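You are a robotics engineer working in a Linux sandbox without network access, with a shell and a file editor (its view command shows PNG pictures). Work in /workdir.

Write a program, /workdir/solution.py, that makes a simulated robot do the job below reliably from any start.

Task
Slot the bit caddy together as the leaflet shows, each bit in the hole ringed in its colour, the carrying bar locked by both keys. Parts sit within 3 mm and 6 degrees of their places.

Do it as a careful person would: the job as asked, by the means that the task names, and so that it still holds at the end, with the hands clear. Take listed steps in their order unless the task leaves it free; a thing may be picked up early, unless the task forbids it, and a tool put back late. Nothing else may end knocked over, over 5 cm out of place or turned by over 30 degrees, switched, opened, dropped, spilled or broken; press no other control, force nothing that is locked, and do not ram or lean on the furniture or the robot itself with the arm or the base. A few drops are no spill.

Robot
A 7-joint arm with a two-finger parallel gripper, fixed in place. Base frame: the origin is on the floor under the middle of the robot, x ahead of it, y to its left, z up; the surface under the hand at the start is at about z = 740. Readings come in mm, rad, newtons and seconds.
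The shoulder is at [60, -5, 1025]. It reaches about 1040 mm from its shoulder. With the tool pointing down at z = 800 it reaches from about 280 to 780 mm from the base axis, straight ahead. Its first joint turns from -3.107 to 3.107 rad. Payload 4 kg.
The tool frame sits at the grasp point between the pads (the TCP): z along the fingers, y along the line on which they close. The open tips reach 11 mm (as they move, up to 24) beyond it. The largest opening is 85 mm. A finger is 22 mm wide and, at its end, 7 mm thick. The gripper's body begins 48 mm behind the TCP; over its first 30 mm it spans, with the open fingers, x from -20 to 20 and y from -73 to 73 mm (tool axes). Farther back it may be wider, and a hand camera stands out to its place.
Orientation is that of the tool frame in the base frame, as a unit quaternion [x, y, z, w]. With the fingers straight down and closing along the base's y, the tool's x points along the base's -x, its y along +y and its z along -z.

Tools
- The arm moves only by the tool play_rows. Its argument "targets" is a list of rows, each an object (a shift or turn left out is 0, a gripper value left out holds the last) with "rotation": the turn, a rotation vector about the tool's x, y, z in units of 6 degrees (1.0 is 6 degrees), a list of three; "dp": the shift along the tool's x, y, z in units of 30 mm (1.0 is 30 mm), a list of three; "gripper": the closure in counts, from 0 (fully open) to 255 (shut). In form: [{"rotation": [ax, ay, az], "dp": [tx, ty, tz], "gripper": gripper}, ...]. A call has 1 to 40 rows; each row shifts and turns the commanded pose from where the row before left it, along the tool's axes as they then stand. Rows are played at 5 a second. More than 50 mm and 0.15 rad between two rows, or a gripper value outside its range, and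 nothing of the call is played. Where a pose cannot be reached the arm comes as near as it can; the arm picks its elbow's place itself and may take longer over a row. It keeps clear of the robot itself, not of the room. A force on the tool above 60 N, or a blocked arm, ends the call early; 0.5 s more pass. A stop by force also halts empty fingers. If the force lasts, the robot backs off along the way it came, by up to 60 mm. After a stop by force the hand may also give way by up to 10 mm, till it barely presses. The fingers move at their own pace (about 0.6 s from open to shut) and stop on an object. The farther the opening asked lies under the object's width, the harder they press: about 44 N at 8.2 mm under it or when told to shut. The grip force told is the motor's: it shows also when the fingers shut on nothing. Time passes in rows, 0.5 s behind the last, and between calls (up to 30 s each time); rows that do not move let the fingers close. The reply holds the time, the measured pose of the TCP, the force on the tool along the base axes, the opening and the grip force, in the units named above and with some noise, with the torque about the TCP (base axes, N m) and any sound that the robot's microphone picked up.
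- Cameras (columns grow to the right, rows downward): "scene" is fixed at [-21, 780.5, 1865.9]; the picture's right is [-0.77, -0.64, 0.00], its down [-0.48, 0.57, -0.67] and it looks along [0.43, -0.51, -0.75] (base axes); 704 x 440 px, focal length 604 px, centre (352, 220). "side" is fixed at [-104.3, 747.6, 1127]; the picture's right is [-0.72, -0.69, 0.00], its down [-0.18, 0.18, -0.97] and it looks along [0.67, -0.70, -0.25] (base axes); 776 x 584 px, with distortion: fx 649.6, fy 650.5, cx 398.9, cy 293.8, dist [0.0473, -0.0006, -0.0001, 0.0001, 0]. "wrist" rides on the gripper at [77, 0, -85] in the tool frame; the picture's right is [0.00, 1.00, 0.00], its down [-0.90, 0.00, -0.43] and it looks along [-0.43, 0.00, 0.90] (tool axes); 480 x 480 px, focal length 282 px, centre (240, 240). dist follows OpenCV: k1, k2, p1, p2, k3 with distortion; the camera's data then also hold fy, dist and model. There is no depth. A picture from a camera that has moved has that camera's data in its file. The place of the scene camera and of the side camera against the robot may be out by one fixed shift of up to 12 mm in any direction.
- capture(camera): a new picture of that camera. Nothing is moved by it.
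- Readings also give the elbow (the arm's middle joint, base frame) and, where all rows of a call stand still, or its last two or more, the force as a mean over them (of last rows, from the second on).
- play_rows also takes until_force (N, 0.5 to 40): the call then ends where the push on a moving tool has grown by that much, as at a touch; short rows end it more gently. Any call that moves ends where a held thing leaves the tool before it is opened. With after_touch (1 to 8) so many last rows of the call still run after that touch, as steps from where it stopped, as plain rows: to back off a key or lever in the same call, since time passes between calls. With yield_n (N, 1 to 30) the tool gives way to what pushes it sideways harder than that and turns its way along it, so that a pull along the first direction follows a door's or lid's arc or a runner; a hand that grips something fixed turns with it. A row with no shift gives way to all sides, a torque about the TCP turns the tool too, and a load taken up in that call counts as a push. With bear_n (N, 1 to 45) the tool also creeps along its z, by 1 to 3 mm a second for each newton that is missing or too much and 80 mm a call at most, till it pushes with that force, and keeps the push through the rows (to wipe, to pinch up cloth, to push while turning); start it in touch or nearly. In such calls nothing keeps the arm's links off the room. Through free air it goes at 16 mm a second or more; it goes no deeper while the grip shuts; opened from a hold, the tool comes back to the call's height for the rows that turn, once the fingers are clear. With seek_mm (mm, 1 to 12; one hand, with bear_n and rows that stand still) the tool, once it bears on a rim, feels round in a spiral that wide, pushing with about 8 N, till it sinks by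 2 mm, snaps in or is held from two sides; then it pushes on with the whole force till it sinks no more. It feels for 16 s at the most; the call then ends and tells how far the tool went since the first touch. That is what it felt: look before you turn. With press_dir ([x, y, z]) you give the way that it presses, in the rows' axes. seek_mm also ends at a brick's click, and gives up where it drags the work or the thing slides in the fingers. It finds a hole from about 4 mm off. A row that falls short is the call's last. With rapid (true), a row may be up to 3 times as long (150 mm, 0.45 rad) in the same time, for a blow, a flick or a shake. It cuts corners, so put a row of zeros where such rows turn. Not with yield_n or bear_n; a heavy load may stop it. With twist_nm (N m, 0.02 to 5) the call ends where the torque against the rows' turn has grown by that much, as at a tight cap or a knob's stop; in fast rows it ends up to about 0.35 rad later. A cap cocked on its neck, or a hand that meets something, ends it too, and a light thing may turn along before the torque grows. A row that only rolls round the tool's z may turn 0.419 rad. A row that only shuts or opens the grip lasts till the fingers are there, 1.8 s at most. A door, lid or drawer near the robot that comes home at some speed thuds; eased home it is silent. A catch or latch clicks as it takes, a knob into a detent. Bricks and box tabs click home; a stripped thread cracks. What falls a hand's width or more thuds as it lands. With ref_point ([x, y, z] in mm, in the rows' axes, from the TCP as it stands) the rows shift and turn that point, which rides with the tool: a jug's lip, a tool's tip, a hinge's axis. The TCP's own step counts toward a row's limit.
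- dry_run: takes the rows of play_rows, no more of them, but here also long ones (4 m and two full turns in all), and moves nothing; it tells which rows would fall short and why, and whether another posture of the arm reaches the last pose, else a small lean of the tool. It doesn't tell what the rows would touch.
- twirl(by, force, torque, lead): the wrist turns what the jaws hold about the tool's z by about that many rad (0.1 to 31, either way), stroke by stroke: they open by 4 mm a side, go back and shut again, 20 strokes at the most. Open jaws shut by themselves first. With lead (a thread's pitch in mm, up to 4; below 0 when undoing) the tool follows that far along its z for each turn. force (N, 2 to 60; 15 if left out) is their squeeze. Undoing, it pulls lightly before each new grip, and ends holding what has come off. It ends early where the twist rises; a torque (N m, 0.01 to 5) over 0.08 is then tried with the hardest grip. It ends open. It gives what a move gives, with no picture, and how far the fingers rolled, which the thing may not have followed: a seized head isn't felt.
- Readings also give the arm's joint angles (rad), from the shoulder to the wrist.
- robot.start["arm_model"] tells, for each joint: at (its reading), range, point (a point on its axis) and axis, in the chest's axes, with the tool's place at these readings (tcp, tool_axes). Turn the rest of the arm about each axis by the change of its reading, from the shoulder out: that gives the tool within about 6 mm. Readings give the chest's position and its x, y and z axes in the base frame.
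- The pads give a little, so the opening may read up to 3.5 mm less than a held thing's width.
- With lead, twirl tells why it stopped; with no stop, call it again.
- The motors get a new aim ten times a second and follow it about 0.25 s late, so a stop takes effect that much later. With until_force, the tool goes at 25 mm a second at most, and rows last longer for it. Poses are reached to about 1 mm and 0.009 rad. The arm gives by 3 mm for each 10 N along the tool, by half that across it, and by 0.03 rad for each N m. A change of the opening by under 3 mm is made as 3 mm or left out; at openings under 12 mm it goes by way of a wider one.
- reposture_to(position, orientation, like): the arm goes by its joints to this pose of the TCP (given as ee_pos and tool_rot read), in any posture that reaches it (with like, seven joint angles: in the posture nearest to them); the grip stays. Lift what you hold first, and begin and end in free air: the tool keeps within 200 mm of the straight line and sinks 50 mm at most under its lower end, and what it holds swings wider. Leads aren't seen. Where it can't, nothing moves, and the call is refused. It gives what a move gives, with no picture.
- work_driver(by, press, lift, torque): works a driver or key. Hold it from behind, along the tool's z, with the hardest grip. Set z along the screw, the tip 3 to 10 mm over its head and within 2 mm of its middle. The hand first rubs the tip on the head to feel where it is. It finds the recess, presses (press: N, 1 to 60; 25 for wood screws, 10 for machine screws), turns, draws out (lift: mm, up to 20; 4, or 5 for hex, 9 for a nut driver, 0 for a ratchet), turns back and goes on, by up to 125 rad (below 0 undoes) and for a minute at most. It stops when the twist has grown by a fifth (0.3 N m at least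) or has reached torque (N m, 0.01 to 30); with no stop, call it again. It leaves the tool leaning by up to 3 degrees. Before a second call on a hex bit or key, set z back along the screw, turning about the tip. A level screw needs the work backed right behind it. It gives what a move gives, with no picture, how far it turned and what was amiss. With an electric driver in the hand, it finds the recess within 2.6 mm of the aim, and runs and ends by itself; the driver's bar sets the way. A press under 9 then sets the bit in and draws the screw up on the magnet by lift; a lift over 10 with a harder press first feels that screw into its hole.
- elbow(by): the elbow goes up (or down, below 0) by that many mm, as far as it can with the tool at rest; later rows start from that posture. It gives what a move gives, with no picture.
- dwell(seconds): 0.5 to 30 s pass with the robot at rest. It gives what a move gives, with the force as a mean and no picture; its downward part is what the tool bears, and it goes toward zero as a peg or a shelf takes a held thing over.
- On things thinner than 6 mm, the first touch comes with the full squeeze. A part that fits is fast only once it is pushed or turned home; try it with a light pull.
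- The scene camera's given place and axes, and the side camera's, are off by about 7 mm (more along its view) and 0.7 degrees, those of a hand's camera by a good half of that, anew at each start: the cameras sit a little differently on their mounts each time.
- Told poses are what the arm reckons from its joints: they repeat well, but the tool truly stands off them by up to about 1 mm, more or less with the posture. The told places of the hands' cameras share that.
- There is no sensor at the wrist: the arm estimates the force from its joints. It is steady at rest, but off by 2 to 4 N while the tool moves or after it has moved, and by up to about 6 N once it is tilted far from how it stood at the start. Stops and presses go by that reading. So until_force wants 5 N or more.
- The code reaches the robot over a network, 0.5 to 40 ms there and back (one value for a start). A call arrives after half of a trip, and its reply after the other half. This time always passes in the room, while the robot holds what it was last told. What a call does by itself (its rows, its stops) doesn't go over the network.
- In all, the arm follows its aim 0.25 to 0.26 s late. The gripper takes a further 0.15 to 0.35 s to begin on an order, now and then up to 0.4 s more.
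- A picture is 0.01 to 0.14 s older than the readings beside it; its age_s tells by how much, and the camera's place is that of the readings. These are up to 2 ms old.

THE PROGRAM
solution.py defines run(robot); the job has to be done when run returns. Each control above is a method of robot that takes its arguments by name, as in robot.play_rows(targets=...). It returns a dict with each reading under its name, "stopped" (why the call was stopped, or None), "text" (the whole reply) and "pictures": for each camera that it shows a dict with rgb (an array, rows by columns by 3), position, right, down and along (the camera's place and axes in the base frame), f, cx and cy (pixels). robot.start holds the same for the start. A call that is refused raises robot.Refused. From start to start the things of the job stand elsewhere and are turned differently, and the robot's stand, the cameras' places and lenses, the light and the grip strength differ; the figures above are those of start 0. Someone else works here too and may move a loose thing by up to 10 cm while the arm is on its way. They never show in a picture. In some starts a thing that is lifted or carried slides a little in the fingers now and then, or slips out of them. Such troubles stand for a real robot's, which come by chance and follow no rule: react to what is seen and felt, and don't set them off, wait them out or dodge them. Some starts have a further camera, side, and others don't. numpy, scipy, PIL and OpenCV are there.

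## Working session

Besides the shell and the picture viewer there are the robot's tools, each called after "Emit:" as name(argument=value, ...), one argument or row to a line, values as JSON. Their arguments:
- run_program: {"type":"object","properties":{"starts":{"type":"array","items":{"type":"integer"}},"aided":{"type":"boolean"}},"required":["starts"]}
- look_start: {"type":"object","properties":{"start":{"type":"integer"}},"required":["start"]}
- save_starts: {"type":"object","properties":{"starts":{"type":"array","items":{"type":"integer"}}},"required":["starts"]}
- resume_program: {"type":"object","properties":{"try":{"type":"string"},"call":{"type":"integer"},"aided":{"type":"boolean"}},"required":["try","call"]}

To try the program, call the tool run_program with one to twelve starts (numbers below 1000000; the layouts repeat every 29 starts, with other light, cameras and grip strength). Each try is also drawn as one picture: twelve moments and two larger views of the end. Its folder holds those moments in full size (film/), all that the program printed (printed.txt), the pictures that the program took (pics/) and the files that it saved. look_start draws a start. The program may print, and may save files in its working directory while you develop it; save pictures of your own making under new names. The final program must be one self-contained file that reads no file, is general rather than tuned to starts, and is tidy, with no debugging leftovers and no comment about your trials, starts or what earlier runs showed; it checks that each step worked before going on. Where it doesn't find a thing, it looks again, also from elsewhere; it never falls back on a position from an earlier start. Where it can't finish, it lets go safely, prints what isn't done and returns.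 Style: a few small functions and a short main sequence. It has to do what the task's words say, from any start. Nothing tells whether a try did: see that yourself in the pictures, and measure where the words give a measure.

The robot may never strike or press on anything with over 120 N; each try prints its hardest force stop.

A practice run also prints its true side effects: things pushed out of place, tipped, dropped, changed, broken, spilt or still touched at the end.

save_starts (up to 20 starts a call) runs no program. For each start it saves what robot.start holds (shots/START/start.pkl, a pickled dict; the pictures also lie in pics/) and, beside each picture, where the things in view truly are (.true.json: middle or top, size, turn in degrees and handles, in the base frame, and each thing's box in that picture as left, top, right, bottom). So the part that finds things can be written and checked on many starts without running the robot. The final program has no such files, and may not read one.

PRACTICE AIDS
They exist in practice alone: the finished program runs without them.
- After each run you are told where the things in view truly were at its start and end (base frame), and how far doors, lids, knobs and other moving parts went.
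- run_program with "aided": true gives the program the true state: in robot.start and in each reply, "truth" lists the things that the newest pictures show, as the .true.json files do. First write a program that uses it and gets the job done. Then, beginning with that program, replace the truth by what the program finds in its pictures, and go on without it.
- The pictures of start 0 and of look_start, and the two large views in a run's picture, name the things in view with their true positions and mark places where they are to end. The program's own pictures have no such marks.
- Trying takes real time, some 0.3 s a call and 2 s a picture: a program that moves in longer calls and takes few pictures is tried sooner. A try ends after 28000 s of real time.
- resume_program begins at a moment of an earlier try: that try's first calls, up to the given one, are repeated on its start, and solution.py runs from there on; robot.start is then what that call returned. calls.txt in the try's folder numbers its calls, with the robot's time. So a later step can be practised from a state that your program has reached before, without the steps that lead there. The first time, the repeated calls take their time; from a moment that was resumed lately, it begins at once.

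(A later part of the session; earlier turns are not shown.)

```bash
cd /workdir; cat src/30_arm.py src/35_plan.py
```

```text
# ---------------------------------------------------------------- the arm

SHOULDER, HAND_LENGTH = np.array([60., -5., 1025.]), 309
STRETCH, PLAY = 727, 450      # the wrist's longest reach from the shoulder, and how much it can draw in
CAMERA = np.array([76.9, 0., -84.6])


class Arm:
    """The robot, moved and read in the plate's frame."""

    def __init__(self, robot):
        self.robot = robot
        self.base = np.eye(4)      # the robot's base
        self.mount = np.eye(4)     # the wrist camera against its told pose
        self.offsets = []          # that pose against the hand's readings, in the base frame
        self.read(robot.start)
        self.aim = self.pose       # the commanded pose

    def read(self, reply):
        hand = pose(reply['ee_pos'], Rotation.from_quat(reply['tool_rot']).as_rotvec(degrees=True))
        self.pose, self.width, self.reply = self.base @ hand, reply['width'], reply

    def rebase(self, origin):
        """From now on, poses count from this origin."""
        self.base, self.pose, self.aim = (inv(origin) @ T for T in (self.base, self.pose, self.aim))

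    def overreach(self, hand):
        return norm(apply(hand, -HAND_LENGTH * UP) - apply(self.base, SHOULDER)) - STRETCH

    def drawn_in(self, hand):
        """The pose, shifted towards the robot as far as it takes to reach it."""
        while self.overreach(hand) > 1:
            inward = apply(self.base, SHOULDER) - apply(hand, -HAND_LENGTH * UP)
            hand = moved(hand, 2 * unit(inward * (1, 1, 0)))
        return hand

    def split(self, hand):
        """A pose as place, lean, heading and the heading's bearing from the shoulder; the last joint
        keeps in range while the heading stays within half a turn of that bearing."""
        lean = swing(-UP, hand[:3, 2])
        level = pose(turn=-lean) @ hand
        out = hand[:3, 3] - apply(self.base, SHOULDER)
        bearing, heading = np.degrees(np.arctan2([out[1], level[1, 0]], [out[0], level[0, 0]]))
        return np.r_[hand[:3, 3], lean[:2], bearing + (heading - bearing + 180) % 360 - 180, bearing]

    def strain(self, hand):
        """How awkward a pose is for the arm."""
        reach, (*_, heading, bearing) = self.overreach(hand), self.split(hand)
        if not -PLAY < reach < 0:
            return np.inf
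        return (max(reach + 45, 0) / 25) ** 2 + (max(-350 - reach, 0) / 50) ** 2 + (abs(heading - bearing) / 125) ** 6

    def between(self, start, end, step):
        """Poses on the straight way."""
        a, b = self.split(start)[:6], self.split(end)[:6]
        n = int(np.ceil(max(norm((b - a)[:3]) / step, norm((b - a)[3:]) / min(7, step), 1)))
        return [pose(s[:3], (*s[3:5], 0)) @ hand_at((0, 0, 0), s[5]) for s in np.linspace(a, b, n + 1)[1:]]

    def route(self, goal, height):
        """The corners of a way at some height; the hand hangs plumb on it if it would else fold the arm too far."""
        corners = [moved(T, (height - T[2, 3]) * UP) for T in (self.aim, goal)]
        if min(map(self.overreach, self.between(*corners, 15))) < -PLAY:
            corners[1:1] = [hand_at(T[:3, 3], self.split(T)[5]) for T in corners]
        return corners

    def play(self, way, opening=None, **options):
        """Plays one row for each pose; tells whether all were played without a stop."""
        for i in range(0, len(way), 40):
            chain = [self.aim] + way[i:i + 40]
            rows = [{'dp': list(T[:3, 3] / 30), 'rotation': list(turn_of(T) / 6)}
                    for T in (inv(a) @ b for a, b in zip(chain, chain[1:]))]
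            if opening is not None:
                rows[0]['gripper'] = int(np.clip(round((85.3 - opening) * 3), 0, 255))
            self.read(self.robot.play_rows(targets=rows, **options))
            self.aim = chain[-1]
            if self.reply['stopped'] or norm((self.pose - self.aim)[:3, 3]) > 8:
                self.aim = self.stop_on(chain)
                return False
        return True

    def stop_on(self, chain):
        """The commanded pose after an early end: on the rows' line, as far as the hand got."""
        stops = []
        for a, b in zip(chain, chain[1:]):
            line, step = (b - a)[:3, 3], inv(a) @ b
            share = np.clip((self.pose - a)[:3, 3] @ line / (line @ line + 1e-9), 0, 1)
            stops.append(a @ pose(share * step[:3, 3], share * turn_of(step)))
        stop = min(stops, key=lambda T: norm((T - self.pose)[:3, 3]) + norm(turn_of(inv(T) @ self.pose)))
        return stop if norm((stop - self.pose)[:3, 3]) < 4 else self.pose

    def go(self, *goals, step=42, **options):
        """Moves through the goals in straight lines, pausing at each corner."""
        way = []
        for goal in goals:
            way += way[-1:] + self.between(way[-1] if way else self.aim, goal, step)
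        return self.play([self.drawn_in(T) for T in way], **options)

    def grip(self, opening):
        self.play([self.aim] * 2, opening)

    def unwind(self):
        """High in free air, takes the plain posture: hand down, elbow up, no joint wound."""
        place = apply(inv(self.base), self.aim[:3, 3])
        bearing = np.arctan2(*(place - SHOULDER)[1::-1])
        hand = hand_at(place, np.degrees(bearing))
        self.read(self.robot.reposture_to(position=list(place), like=[bearing, .5, 0, 1.2, 0, 1.4, 0],
                                          orientation=list(Rotation.from_matrix(hand[:3, :3]).as_quat())))
        self.aim = self.base @ hand

    def trim(self):
        """In free air, lets the commanded pose follow a lasting offset of the measured one."""
        error = inv(self.aim) @ self.pose
        self.aim = self.aim @ pose(.3 * error[:3, 3], .3 * turn_of(error))

    def look(self):
        view = View(self.robot.capture(camera='wrist')['pictures']['wrist'], self.pose, self.width)
        self.offsets.append(view.eye - apply(inv(self.base) @ self.pose, CAMERA))
        view.told = self.base @ moved(view.told, -np.mean(self.offsets, axis=0))
        view.camera = view.told @ self.mount
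        return view


def eye_at(place, heading=0, lean=25):
    """The hand's pose that puts its camera at this place; at a lean of 25 it looks straight down."""
    return hand_at(place, heading, lean) @ pose(-CAMERA)


# ---------------------------------------------------------------- planning

HOVER = 45      # how far the open hand stands back from a grip
LEAD = 20       # how far a part stands back from an opening while it is aimed
Plan = namedtuple('Plan', 'cost grip spin seat')


def clearance(things, hands, opening, load=None):
    """The least gap between the things and the hand at these poses, with the points of a load in it."""
    points = hand_shape(round(opening)).skin
    points = apply(np.array(hands), points if load is None else np.vstack([points, load])).reshape(-1, 3)
    gap, low, high = 99, points.min(0) - 15, points.max(0) + 15
    for thing in things:
        corners = apply(thing.pose, thing.shape.corners)
        least, most = corners.min(0), corners.max(0)
        if (least < high).all() and (most > low).all():
            near = ((points > least - 15) & (points < most + 15)).all(1)
            gap = min(gap, thing.distance(points[near]).min(initial=99))
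    return gap


def crowding(arm, things, grip, hand, seat):
    """How awkward it is to come to a pose with the open hand and to leave it with the part, or the reverse."""
    hover, drawn = backed(hand, HOVER), moved(hand, -(seat.depth + 5) * seat.way)
    gap = clearance(things, [hand], grip.width)
    if gap > .8:
        gap = min(gap, clearance(things, [hand, backed(hand, 20), hover, moved(hover, 50 * UP)], grip.opening),
                  clearance(things, [drawn, moved(drawn, 40 * UP)], grip.width))
    strain = max(arm.strain(hand), *(min(arm.strain(T), 10) for T in (hover, drawn)))
    return strain + (6 / gap ** 1.5 if gap > .8 else np.inf)


def tilt_cost(hand):
    return 12 * hand[2, 1] ** 2 + (1 + hand[2, 2]) ** 2 if hand[2, 2] < -.2 else np.inf


def lying_seats(arm, things, bit, block):
    """Free places on the mat around the block to lay a bit down on, turned so that it is easy to stand up
    from there and cannot roll far towards the bench's edge."""
    radius = bit.shape.radius
    lying = pose((0, 0, radius), (0, 90 - np.degrees((radius - SHANK) / HEAD), 0)) @ pose(-HEAD * UP)
    grip, seats = Grip(backed(hand_at((0, 0, 80), 0, 60), 21), 2 * radius + 24, 2 * radius, 0), []
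    for u, v, yaw in product(range(-165, 166, 15), range(-140, 141, 20), range(0, 360, 30)):
        place = block.pose @ at(u, v, 0, yaw) @ lying
        body = apply(place, bit.shape.corners)
        room = min(*(MAT_SIZE - abs(body[:, :2]).max(0)),
                   *(thing.distance(body + 20 * UP * (thing.shape is BENCH)).min() for thing in things))
        if room > 12:
            risk = max(-60 - place[0, 3], 0) / 40
            seats.append(Seat(place, -UP, 0, 5 + 5 * bit.laid + 60 / room + risk + arm.strain(place @ grip.hand)))
    seats = [seat._replace(cost=seat.cost + crowding(arm, things, grip, seat.pose @ grip.hand, seat))
             for seat in sorted(seats, key=lambda seat: seat.cost)[:150]]
    return sorted(seats, key=lambda seat: seat.cost)[:16]


def blindness(things, hand, seat):
    """The cost of a hand's pose from which its camera cannot watch a part go into its seat."""
    marks = seat.pose[:3, 3] - np.outer((seat.depth + 1, seat.depth + 15), seat.way)
    eye = apply(hand, CAMERA) - (seat.depth + LEAD) * seat.way
    return 2 * np.any([thing.hides(marks, eye, 1) for thing in things if thing.shape is not BENCH], axis=0).mean()


def best_plan(arm, things, part, grips, seats):
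    """The easiest way to take a part to one of the seats."""
    order, queue = count(), []

    def offer(cost, *stage):
        if cost < 50:
            heappush(queue, (cost, next(order), stage))

    @lru_cache(None)
    def best_seat(i):
        best = (np.inf, None)
        for seat, spin in product(seats, part.spins):
            seat = seat._replace(pose=seat.pose @ at(yaw=spin))
            hand = seat.pose @ grips[i].hand
            cost = seat.cost + tilt_cost(hand)
            if cost + arm.strain(hand) < best[0] and seat.way @ (hand - seat.pose)[:3, 3] < 50:
                cost += crowding(arm, things, grips[i], hand, seat)
                if cost < best[0] and part.name in BITS and seat.depth:
                    cost += blindness(things, hand, seat)
                best = min(best, (cost, seat), key=lambda b: b[0])
        return best

    for (i, grip), spin in product(enumerate(grips), part.spins):
        hand = part.pose @ at(yaw=spin) @ grip.hand
        if hand[2, 2] < -.6:
            cost = grip.cost + tilt_cost(hand)
            offer(cost + arm.strain(hand), i, spin, cost, hand)
    while queue:
        total, _, (i, spin, cost, hand) = heappop(queue)
        if hand is not None:
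            offer(cost + crowding(arm, things, grips[i], hand, Seat(part.pose)), i, spin, cost, None)
        elif cost is not None:
            offer(total + best_seat(i)[0], i, spin, None, None)
        else:
            return Plan(total, grips[i], spin, best_seat(i)[1])
    return Plan(np.inf, None, None, None)
```

```bash
cd /workdir; cat src/40_job.py
```

```text
# ---------------------------------------------------------------- the workplace

LOOKOUTS = [(u, v, 300) for i, v in enumerate(range(450, -501, -190)) for u in (-90, 100)[::(-1) ** i]]


def around(place):
    """Four lookouts over a place."""
    return rectangle(50, 60, 270, (np.clip(place[0], -60, 110), place[1]))


class Workplace:
    """What is known of the things on the bench, and the moves and looks that find it out."""

    def __init__(self, robot):
        self.arm, self.parts = Arm(robot), kit_parts()
        self.bits, (self.bar, *self.keys) = self.parts[8:16], self.parts[16:]
        self.bench, self.plate = Thing('bench', BENCH, at()), Thing('plate', PLATE, at())
        self.block, self.holder = Thing('block', BLOCK), Thing('key holder', KEY_HOLDER)
        self.held = self.in_hand = self.white = None

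    def things(self, but=None):
        return [thing for thing in (self.bench, self.plate, self.block, self.holder, *self.parts)
                if thing.pose is not None and thing is not but]

    def free_holes(self, bit):
        feet = [other.pose[:3, 3] for other in self.bits if other is not bit and not other.lost]
        return [hole for hole in apply(self.block.pose, BLOCK_HOLES) if all(norm(hole - foot) > 10 for foot in feet)]

    def look(self):
        if self.held:
            self.held.pose = self.arm.pose @ self.in_hand
        return self.arm.look()

    def clear_route(self, goal, opening):
        """The lowest way to a pose that clears everything, even if the load slides down."""
        arm, things = self.arm, self.things(self.held)
        load = self.held and np.vstack([apply(self.in_hand, self.held.shape.skin) - drop * T[2, :3]
                                        for drop, T in ((0, goal), (18, goal), (18, arm.aim))])
        for height in np.arange(max(arm.aim[2, 3], goal[2, 3]), 400, 15):
            route = arm.route(goal, height)
            way = route[:1] + [T for a, b in zip(route, route[1:]) for T in arm.between(a, b, 15)]
            if all(clearance(things, [arm.drawn_in(T)], width, load) > 10
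                   for T in way for width in {arm.width, opening}):
                break
        return route

    def travel(self, goal, opening=None):
        """Moves to a pose over the things; if a joint comes to its end, starts afresh from the plain posture."""
        arm = self.arm
        for _ in range(2):
            route = self.clear_route(goal, arm.width if opening is None else opening)
            if opening is not None and abs(opening - arm.width) > 15:
                arm.go(route[0])
                arm.grip(opening)
            if arm.go(*route, goal, step=30 if self.held else 42, opening=opening):
                return arm.trim()
            if arm.reply['stopped']:
                break
            arm.go(arm.route(goal, 300)[0], hand_at((-50, arm.aim[1, 3], 300), arm.split(arm.aim)[5]))
            arm.unwind()
        raise Trouble('the arm was stopped on its way')

    def find_plate(self):
        """Finds the plate in the scene's picture, then from above it, and makes it the origin."""
        arm = self.arm
        arm.unwind()
        for side in (1, -1, 1, -1):
            for camera in ('scene', 'wrist'):
                score, place = spot_plate(arm.robot.capture(camera=camera)['pictures'][camera], 740 - TABLE)
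                log('plate', camera, score, vec(place))
                if score < .6:
                    break
                arm.rebase(arm.base @ place)
                arm.go(eye_at((0, 0, 320), 0, 15), opening=85)
            else:
                if self.calibrate(side):
                    return
            arm.go(arm.base @ hand_at((400, 250 * side, 1050)), opening=85)
        raise Trouble('the base plate is not to be seen')

    def calibrate(self, side):
        """Measures the plate exactly, by sight and touch, and with it how the camera sits on the hand."""
        arm, views = self.arm, []
        for eye in (eye_at((0, -90, 250), -90, 0), eye_at((0, -60, 270)), eye_at((0, 60, 270)),
                    eye_at((0, 90, 250), 90, 0), eye_at((60, 0, 170), 0, 0)):
            arm.go(eye)
            views.append(arm.look())

        def put(x):
            arm.mount = pose(x[:3], x[3:6])
            self.plate.pose = at(x[6], x[7], top, x[8])
            for view, slack in zip(views, x[9:].reshape(-1, 6)):
                view.camera = view.told @ arm.mount @ pose(slack[:3], slack[3:])

        def matches():
            spread = [6] * 3 + [.6] * 3 + [10, 10, 3] + ([.3] * 3 + [.04] * 3) * len(views)
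            support = adjust(views, self.plate, [], put, spread, (16, 10, 6, 3, 2, 2))
            log('calibration', support, top, vec(arm.mount), vec(self.plate.pose), np.mean(arm.offsets, 0))
            return support > .8

        top = 0
        if not matches():
            return False
        above = self.plate.pose @ hand_at((-55 * side, 0, 45))
        arm.go(above)
        arm.grip(0)
        arm.go(moved(above, -35 * UP), step=2, until_force=7)
        top = arm.pose[2, 3] - reach_of_tips(0)
        arm.go(moved(above, 20 * UP))
        if abs(top) > 6 or not matches():
            return False
        mat = views[1].pixels(apply(self.plate.pose, box((-110, -100, 100, 110), range(-100, 101, 10), (MAT,))))
        self.white = tones_of(np.median(views[1].colours(mat), axis=0) / BACKDROPS['mat'])
        arm.rebase(self.plate.pose)
        self.plate.pose = at()
        return True

    def survey(self, lookouts):
        views = []
        for place in lookouts:
            self.travel(eye_at(place), 85)
            views.append(self.look())
        return views

    def spot(self, thing, views):
        """Puts a thing where some pictures most likely show it, and tells whether that is sure."""
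        if thing in self.bits:
            space = np.mgrid[-184:300:4, -640:500:4, TABLE + 6:86:4].astype('f4').reshape(3, -1).T
            holes = self.free_holes(thing) + [thing.seats[0].pose[:3, 3]]
            support = spot_bit(views, self.white, thing, self.things(thing), space, holes)
            for hole in holes:
                if support and norm(thing.middle - hole - thing.shape.middle) < 5 and thing.pose[2, 2] > .97:
                    thing.pose = pose(hole)
        else:
            support = spot_wood(views, self.white, thing, self.things(thing))
        thing.lost = support < .55
        log('  spot', thing.name, round(support, 2), thing.pose is not None and (vec(thing.pose)[:3], thing.pose[:3, 2].round(2), vec(thing.pose)[5]))
        return not thing.lost

    def take_stock(self):
        """Finds the block and the parts, the biggest first."""
        views = self.survey(LOOKOUTS)
        if not self.spot(self.block, views):
            self.find(self.block)
        for part in sorted(self.parts, key=lambda part: (part in self.bits, -np.ptp(part.shape.corners[:, 0]))):
            self.spot(part, views)
        if not any(key.lost for key in self.keys):
            self.holder.pose = moved(self.keys[0].pose, (self.keys[1].pose - self.keys[0].pose)[:3, 3] / 2)

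    def find(self, thing):
        """Looks again for a thing, by turns around its likeliest place and everywhere from new lookouts."""
        for shift in (None, (30, 60, -30), None, (-30, -60, -30), None):
            if shift or thing.pose is not None:
                lookouts = np.add(LOOKOUTS, shift) if shift else around(thing.middle)
                if self.spot(thing, self.survey(lookouts)):
                    return
        raise Trouble(f'the {thing.name} is not to be seen')

    def measure(self, part, views, scale):
        """Refines a part's pose from close pictures, of which the last must show it clearly."""
        others, tilt = self.things(part), 1 if part in self.bits else .1
        support = fit(views, part, others, scale * np.array([1, 1, .3 + .7 * tilt, tilt, tilt, 1 - tilt]))
        last = fit(views[-1:], part, others, np.zeros(6))
        log('  measured', part.name, round(support, 2), round(last, 2), vec(part.pose)[:3], part.pose[:3, 2].round(2))
        if support < (.45 if part in self.bits else .55) or last < .35:
            raise Trouble(f'the {part.name} is not where it was')

    def inspect(self, part, hand, opening):
        """Measures a part from three sides of the hand's pose for it; returns the pictures."""
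        views = []
        for shift in ((0, 40, 0), (-60, 0, 0), (0, -40, 0)):
            for back in range(HOVER + 30, 200, 20):
                goal = backed(hand, back) @ pose(shift)
                if clearance(self.things(), [goal], opening) > 12:
                    break
            self.travel(goal, opening)
            views.append(self.look())
        if not part.stands:
            near = apply(part.pose, CROWN * UP) + np.mgrid[-18:19:3, -18:19:3, -18:19:3].reshape(3, -1).T
            log('  respot', spot_bit(views, self.white, part, self.things(part), near))
        self.measure(part, views, 2 if part.stands else .7)
        return views

    def sits(self, part, seat, views):
        """Looks for a part in its seat and on the way into it; tells whether it is in."""
        guesses = [(1 - out / 150, moved(seat.pose, -out * seat.way)) for out in range(0, 21, 5)]
        support = best_fit(views, part, self.things(), guesses, (1, 1, 1.5, .5, .5, .3), enough=.85)
        log('  sits', round(support, 2), vec(inv(seat.pose) @ part.pose))
        part.lost = support < .65
        return not part.lost and norm(part.middle - apply(seat.pose, part.shape.middle)) < 2.3


# ---------------------------------------------------------------- the job

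class Job(Workplace):
    """Taking parts and putting them in."""

    def plan(self, part, grips, seats):
        arm, things = self.arm, self.things(part)
        plan = best_plan(arm, things, part, grips, seats)
        if not part.stands and plan.cost > 9:
            lying = best_plan(arm, things, part, grips, lying_seats(arm, things, part, self.block))
            plan = min(plan, lying, key=lambda plan: plan.cost)
        if not plan.grip:
            raise Trouble(f'there is no room to take the {part.name}')
        log('  plan', round(plan.cost, 1), 'w', plan.grip.width, vec(plan.grip.hand)[:3], plan.grip.hand[:3, 2].round(2), 'src', arm.split(part.pose @ at(yaw=plan.spin) @ plan.grip.hand).round(), 'dst', arm.split(plan.seat.pose @ plan.grip.hand).round(), plan.seat.depth)
        return plan

    def pick(self, part, grips, seats):
        """Looks at a part closely and takes it; returns the plan."""
        arm, plan = self.arm, self.plan(part, grips, seats)
        views = self.inspect(part, part.pose @ at(yaw=plan.spin) @ plan.grip.hand, plan.grip.opening)
        plan = self.plan(part, grips, seats)
        part.pose, grip = part.pose @ at(yaw=plan.spin), plan.grip
        self.travel(backed(part.pose @ grip.hand, HOVER), grip.opening)
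        self.measure(part, views + [self.look()], .7)
        hand = (upright(part.pose) if part.stands else part.pose) @ grip.hand
        if not arm.go(backed(hand, 35), hand, step=5, until_force=8):
            raise Trouble(f'the fingers met something at the {part.name}')
        arm.grip(0)
        if not grip.width - 4.5 < arm.width < grip.width + 1.5:
            raise Trouble(f'the fingers missed the {part.name}')
        miss = inv(arm.pose) @ part.pose @ grip.hand
        self.in_hand = pose(miss[:3, 3] * (1, 0, 1), turn_of(miss) * (0, 1, 0)) @ inv(grip.hand)
        self.held, self.grip = part, grip
        self.origin = Seat(part.pose, -UP, (24 if part in self.bits else 15) * (part.stands and part is not self.bar))
        arm.go(moved(arm.aim, 32 * UP), step=8)
        return plan

    def check_grip(self, view, floor):
        """Measures how the held part has turned or slid in the fingers; its foot may rest at the height floor."""
        part, hand = self.held, self.arm.pose
        start = hand @ self.in_hand
        frame = at(*apply(hand, 15 * UP), np.degrees(np.arctan2(-hand[0, 1], hand[1, 1])))
        slim = part in self.bits + self.keys
        spread = np.array((.5, .4, 1.2, .1, .3, .2) if not slim else (.6, .5, 1.2, 1, 1.5, .3)
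                          if self.in_hand[2, 2] < -.8 else (.8, .8, 1.2, 1.5, 5, 1.5))
        guesses = [(0, 0, 1)] + [(drop, -.1, 1) for drop in range(4, 21, 4)]
        if floor is not None:
            guesses.insert(0, (start[2, 3] - floor, .05, .1))
        best = (.7, start)
        for drop, bonus, doubt in guesses:
            if best[0] < .9:
                part.pose = moved(start, -drop * UP)
                support = fit([view], part, self.things(), spread * (1, 1, doubt, 1, 1, 1), frame)
                best = max(best, (support + bonus, part.pose), key=lambda found: found[0])
        part.pose = best[1]
        log('  in hand', round(best[0], 2), vec(inv(frame) @ part.pose @ inv(start) @ frame), floor)
        if not slim:
            _, aside, rise = (inv(frame) @ part.pose @ inv(start) @ frame)[:3, 3]
            part.pose = moved(start, frame[:3, :3] @ (0, aside, (rise + 2) * (rise < -3.5)))
        self.in_hand = inv(hand) @ part.pose

    def sight(self, goal, host, floor=None):
        """Measures the held part and the host of its seat in one picture; returns the goal as seen from here.
        The part's foot may rest at the height floor over the goal."""
        if self.arm.width < self.grip.width - 5:
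            raise Trouble(f'the {self.held.name} slipped out')
        view, seen = self.look(), Thing(host.name, host.shape, host.pose)
        support = fit([view], seen, self.things(host), (.7, .7, .5, 0, 0, .15), pose(goal[:3, 3]))
        log('  host', round(support, 2), (seen.pose @ inv(host.pose) @ goal - goal)[:3, 3].round(2))
        if support > .6:
            goal = seen.pose @ inv(host.pose) @ goal
        self.check_grip(view, floor and goal[2, 3] + floor)
        return goal

    def enter(self, goal, way, depth, host=None, hinge=np.inf):
        """Feels the held part into an opening that it meets depth before its goal, swinging it about a hinge
        that far behind its tip; returns the goal as it was found."""
        arm, forward = self.arm, way @ goal[:3, :3]
        tip = forward * (self.held.shape.corners @ forward).max()
        offsets = np.array(list(product(np.arange(-4, 4.1, .2), repeat=2))) @ np.linalg.svd([way])[2][1:]
        force = 12 if arm.pose[:3, 2] @ way > .8 else 7
        seen, rim, tried = goal, (goal - arm.pose @ self.in_hand)[:3, 3] @ way - 3, []
        for peck in range(32):
            if host and peck in (0, 1, 5, 12, 20):
                seen = self.sight(goal, host, depth if peck and way[2] else None)
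            centre, belief = apply(seen, tip), 1 / (1 + (norm(offsets, axis=1) / .7) ** 2) ** 2
            for hand, doubt in tried:
                misses = np.cross(centre + offsets - apply(hand @ self.in_hand, tip), way)
                belief *= 1 - doubt * np.exp(-(norm(misses, axis=1) / .65) ** 4)
            offset = offsets[belief.argmax()]
            trial = pose(centre + offset, np.degrees(np.cross(way, offset)) / hinge) @ moved(seen, -centre)
            seat = trial @ inv(self.in_hand)
            arm.go(moved(seat, -way * (max(rim, depth) + 3)), step=10)
            arm.trim()
            arm.go(moved(seat, -way * (depth - 10)), step=2, until_force=force)
            rim = (seat - arm.pose)[:3, 3] @ way
            if rim < depth - 7:
                log('  pecks', peck + 1, offset.round(1))
                return trial
            tried += [(arm.pose, .9), (seat, .3)]
        raise Trouble(f'the {self.held.name} does not go in')

    def slide_to(self, goal, force, step):
        """Moves the held part to a pose, unless something pushes back twice."""
        for _ in range(2):
            if self.arm.go(goal @ inv(self.in_hand), step=step, until_force=force):
                break

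    def insert(self, seat, host):
        """Brings the held part to a seat and pushes it home."""
        arm, way = self.arm, seat.way
        hover = moved(seat.pose @ inv(self.in_hand), -(seat.depth + LEAD) * way)
        self.travel(at(yaw=seat.twist) @ hover)
        if seat.twist:
            arm.go(hover, step=4)
        try:
            if not seat.depth:
                self.slide_to(moved(self.sight(seat.pose, host), 1.5 * way), 8, 2)
                return
            goal = self.enter(seat.pose, way, seat.depth, host)
            if self.held is self.bar:
                self.slide_to(moved(goal, -45 * way), 10, 5)
                self.slide_to(self.enter(goal, way, 37.5, hinge=224), 10, 3)
            else:
                arm.go(moved(goal @ inv(self.in_hand), 4 * way), step=3, until_force=12)
            log('  left', round((goal - arm.pose @ self.in_hand)[:3, 3] @ way, 1))
        except Trouble:
            arm.go(hover, step=8)
            raise

    def let_go(self):
        arm = self.arm
        self.held.pose, self.held = arm.pose @ self.in_hand, None
        arm.grip(self.grip.opening)
        arm.go(backed(arm.aim, HOVER), step=15)

    def pat(self, part, seat):
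        """Pushes a part that has been let go the rest of its way with the shut fingertips."""
        hand, corners = seat.pose @ self.grip.hand, hand_shape(0).corners
        tips = apply(hand, corners[corners[:, 2] > 0])
        hand = moved(hand, seat.way * ((apply(seat.pose, part.shape.corners) @ seat.way).min() - (tips @ seat.way).max()))
        self.travel(moved(hand, -30 * seat.way), 0)
        self.arm.go(moved(hand, 3 * seat.way * (0, 0, 1)), step=3, until_force=15)
        self.arm.go(moved(hand, -30 * seat.way), step=10)

    def recover(self, part):
        """Gets the hand empty and clear after a mishap, putting back what it still holds."""
        arm = self.arm
        if self.held and arm.width > self.grip.width - 5:
            try:
                self.insert(self.origin, self.block if part in self.bits else self.plate)
            except Trouble:
                self.slide_to(moved(arm.aim @ self.in_hand, -60 * UP), 8, 3)
            self.let_go()
        else:
            self.held = None
            arm.grip(arm.width + 8)
            arm.go(backed(arm.aim, HOVER), step=15)
        part.lost = True

    def stand_up(self, bit):
        """Puts a loose bit into a free hole of the block, or else lays it where that will be easier."""
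        loose = [other.middle for other in self.bits if other is not bit and not other.lost and not other.stands]
        seats = [Seat(pose(hole), -UP, 24, sum(max(100 - norm(hole - place), 0) for place in loose) / 25)
                 for hole in self.free_holes(bit)]
        seat = self.pick(bit, side_grips(bit) + bit.grips, seats).seat
        self.insert(seat, self.block)
        self.let_go()
        bit.laid += not seat.depth
        self.sits(bit, seat, [self.look()])

    def fit_in(self, part):
        """Takes a standing part to its place in the caddy and checks that it sits there."""
        host, shift = (self.bar, self.bar.pose[:3, 3] * (1, 1, 0)) if part in self.keys else (self.plate, np.zeros(3))
        seat = self.pick(part, part.grips, [s._replace(pose=moved(s.pose, shift)) for s in part.seats]).seat
        self.insert(seat, host)
        if abs(shift[1]) > .6:
            # The first key draws the bar to the middle, which clears the other keyhole.
            drawn = (0, -shift[1], 0)
            self.arm.go(moved(self.arm.pose, 2 * UP))
            self.arm.go(moved(self.arm.aim, (0, -shift[1] - .5 * np.sign(shift[1]), 0)), step=1, until_force=10)
            seat, host.pose = seat._replace(pose=moved(seat.pose, drawn)), moved(host.pose, drawn)
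        self.let_go()
        if not self.sits(part, seat, [self.look()]):
            self.pat(part, seat)
            if not self.sits(part, seat, self.survey(around(seat.pose[:3, 3]))):
                print(f'The {part.name} does not sit yet.')
                part.lost |= part is self.bar
                return
        part.home, part.pose = True, moved(seat.pose, (part.pose - seat.pose)[:3, 3] * (1, 1, 0) * (part is self.bar))
        if part is self.bar and part.pose[1, 3] < 0:
            self.keys[0].seats, self.keys[1].seats = self.keys[1].seats, self.keys[0].seats

    def advance(self, part):
        """One try at a part's next move."""
        log('=====', part.name); STATE['tag'] = part.name.split()[0]
        try:
            (self.fit_in if part.stands else self.stand_up)(part)
        except (Trouble, self.arm.robot.Refused) as trouble:
            print(f'Trying again: {trouble}.'); log('TROUBLE', trouble)
            self.recover(part)

    def persist(self, part, done, tries):
        """Works on a part until done(part) holds; tells whether it does."""
        for left in range(tries, -1, -1):
            if part.lost:
                self.find(part)
            if done(part) or not left:
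                return done(part)
            self.advance(part)

    def stand_up_bits(self):
        """Stands the loose bits in the block, the uppermost first, before the caddy is in the way."""
        for _ in range(2):
            for bit in sorted(self.bits, key=lambda bit: np.inf if bit.lost else -bit.middle[2]):
                self.persist(bit, lambda bit: bit.stands, 3)

    def assemble(self, part):
        if not self.persist(part, lambda part: part.home, 7):
            raise Trouble(f'the {part.name} could not be put in')


def run(robot):
    job = Job(robot)
    try:
        job.find_plate()
        job.take_stock()
        job.stand_up_bits()
        for part in job.parts:
            job.assemble(part)
        print('The caddy is complete.')
    except (Trouble, robot.Refused) as trouble:
        print(f'Stopped: {trouble}. Not in place:', ', '.join(part.name for part in job.parts if not part.home))
    job.arm.go(moved(job.arm.aim, 60 * UP))
```

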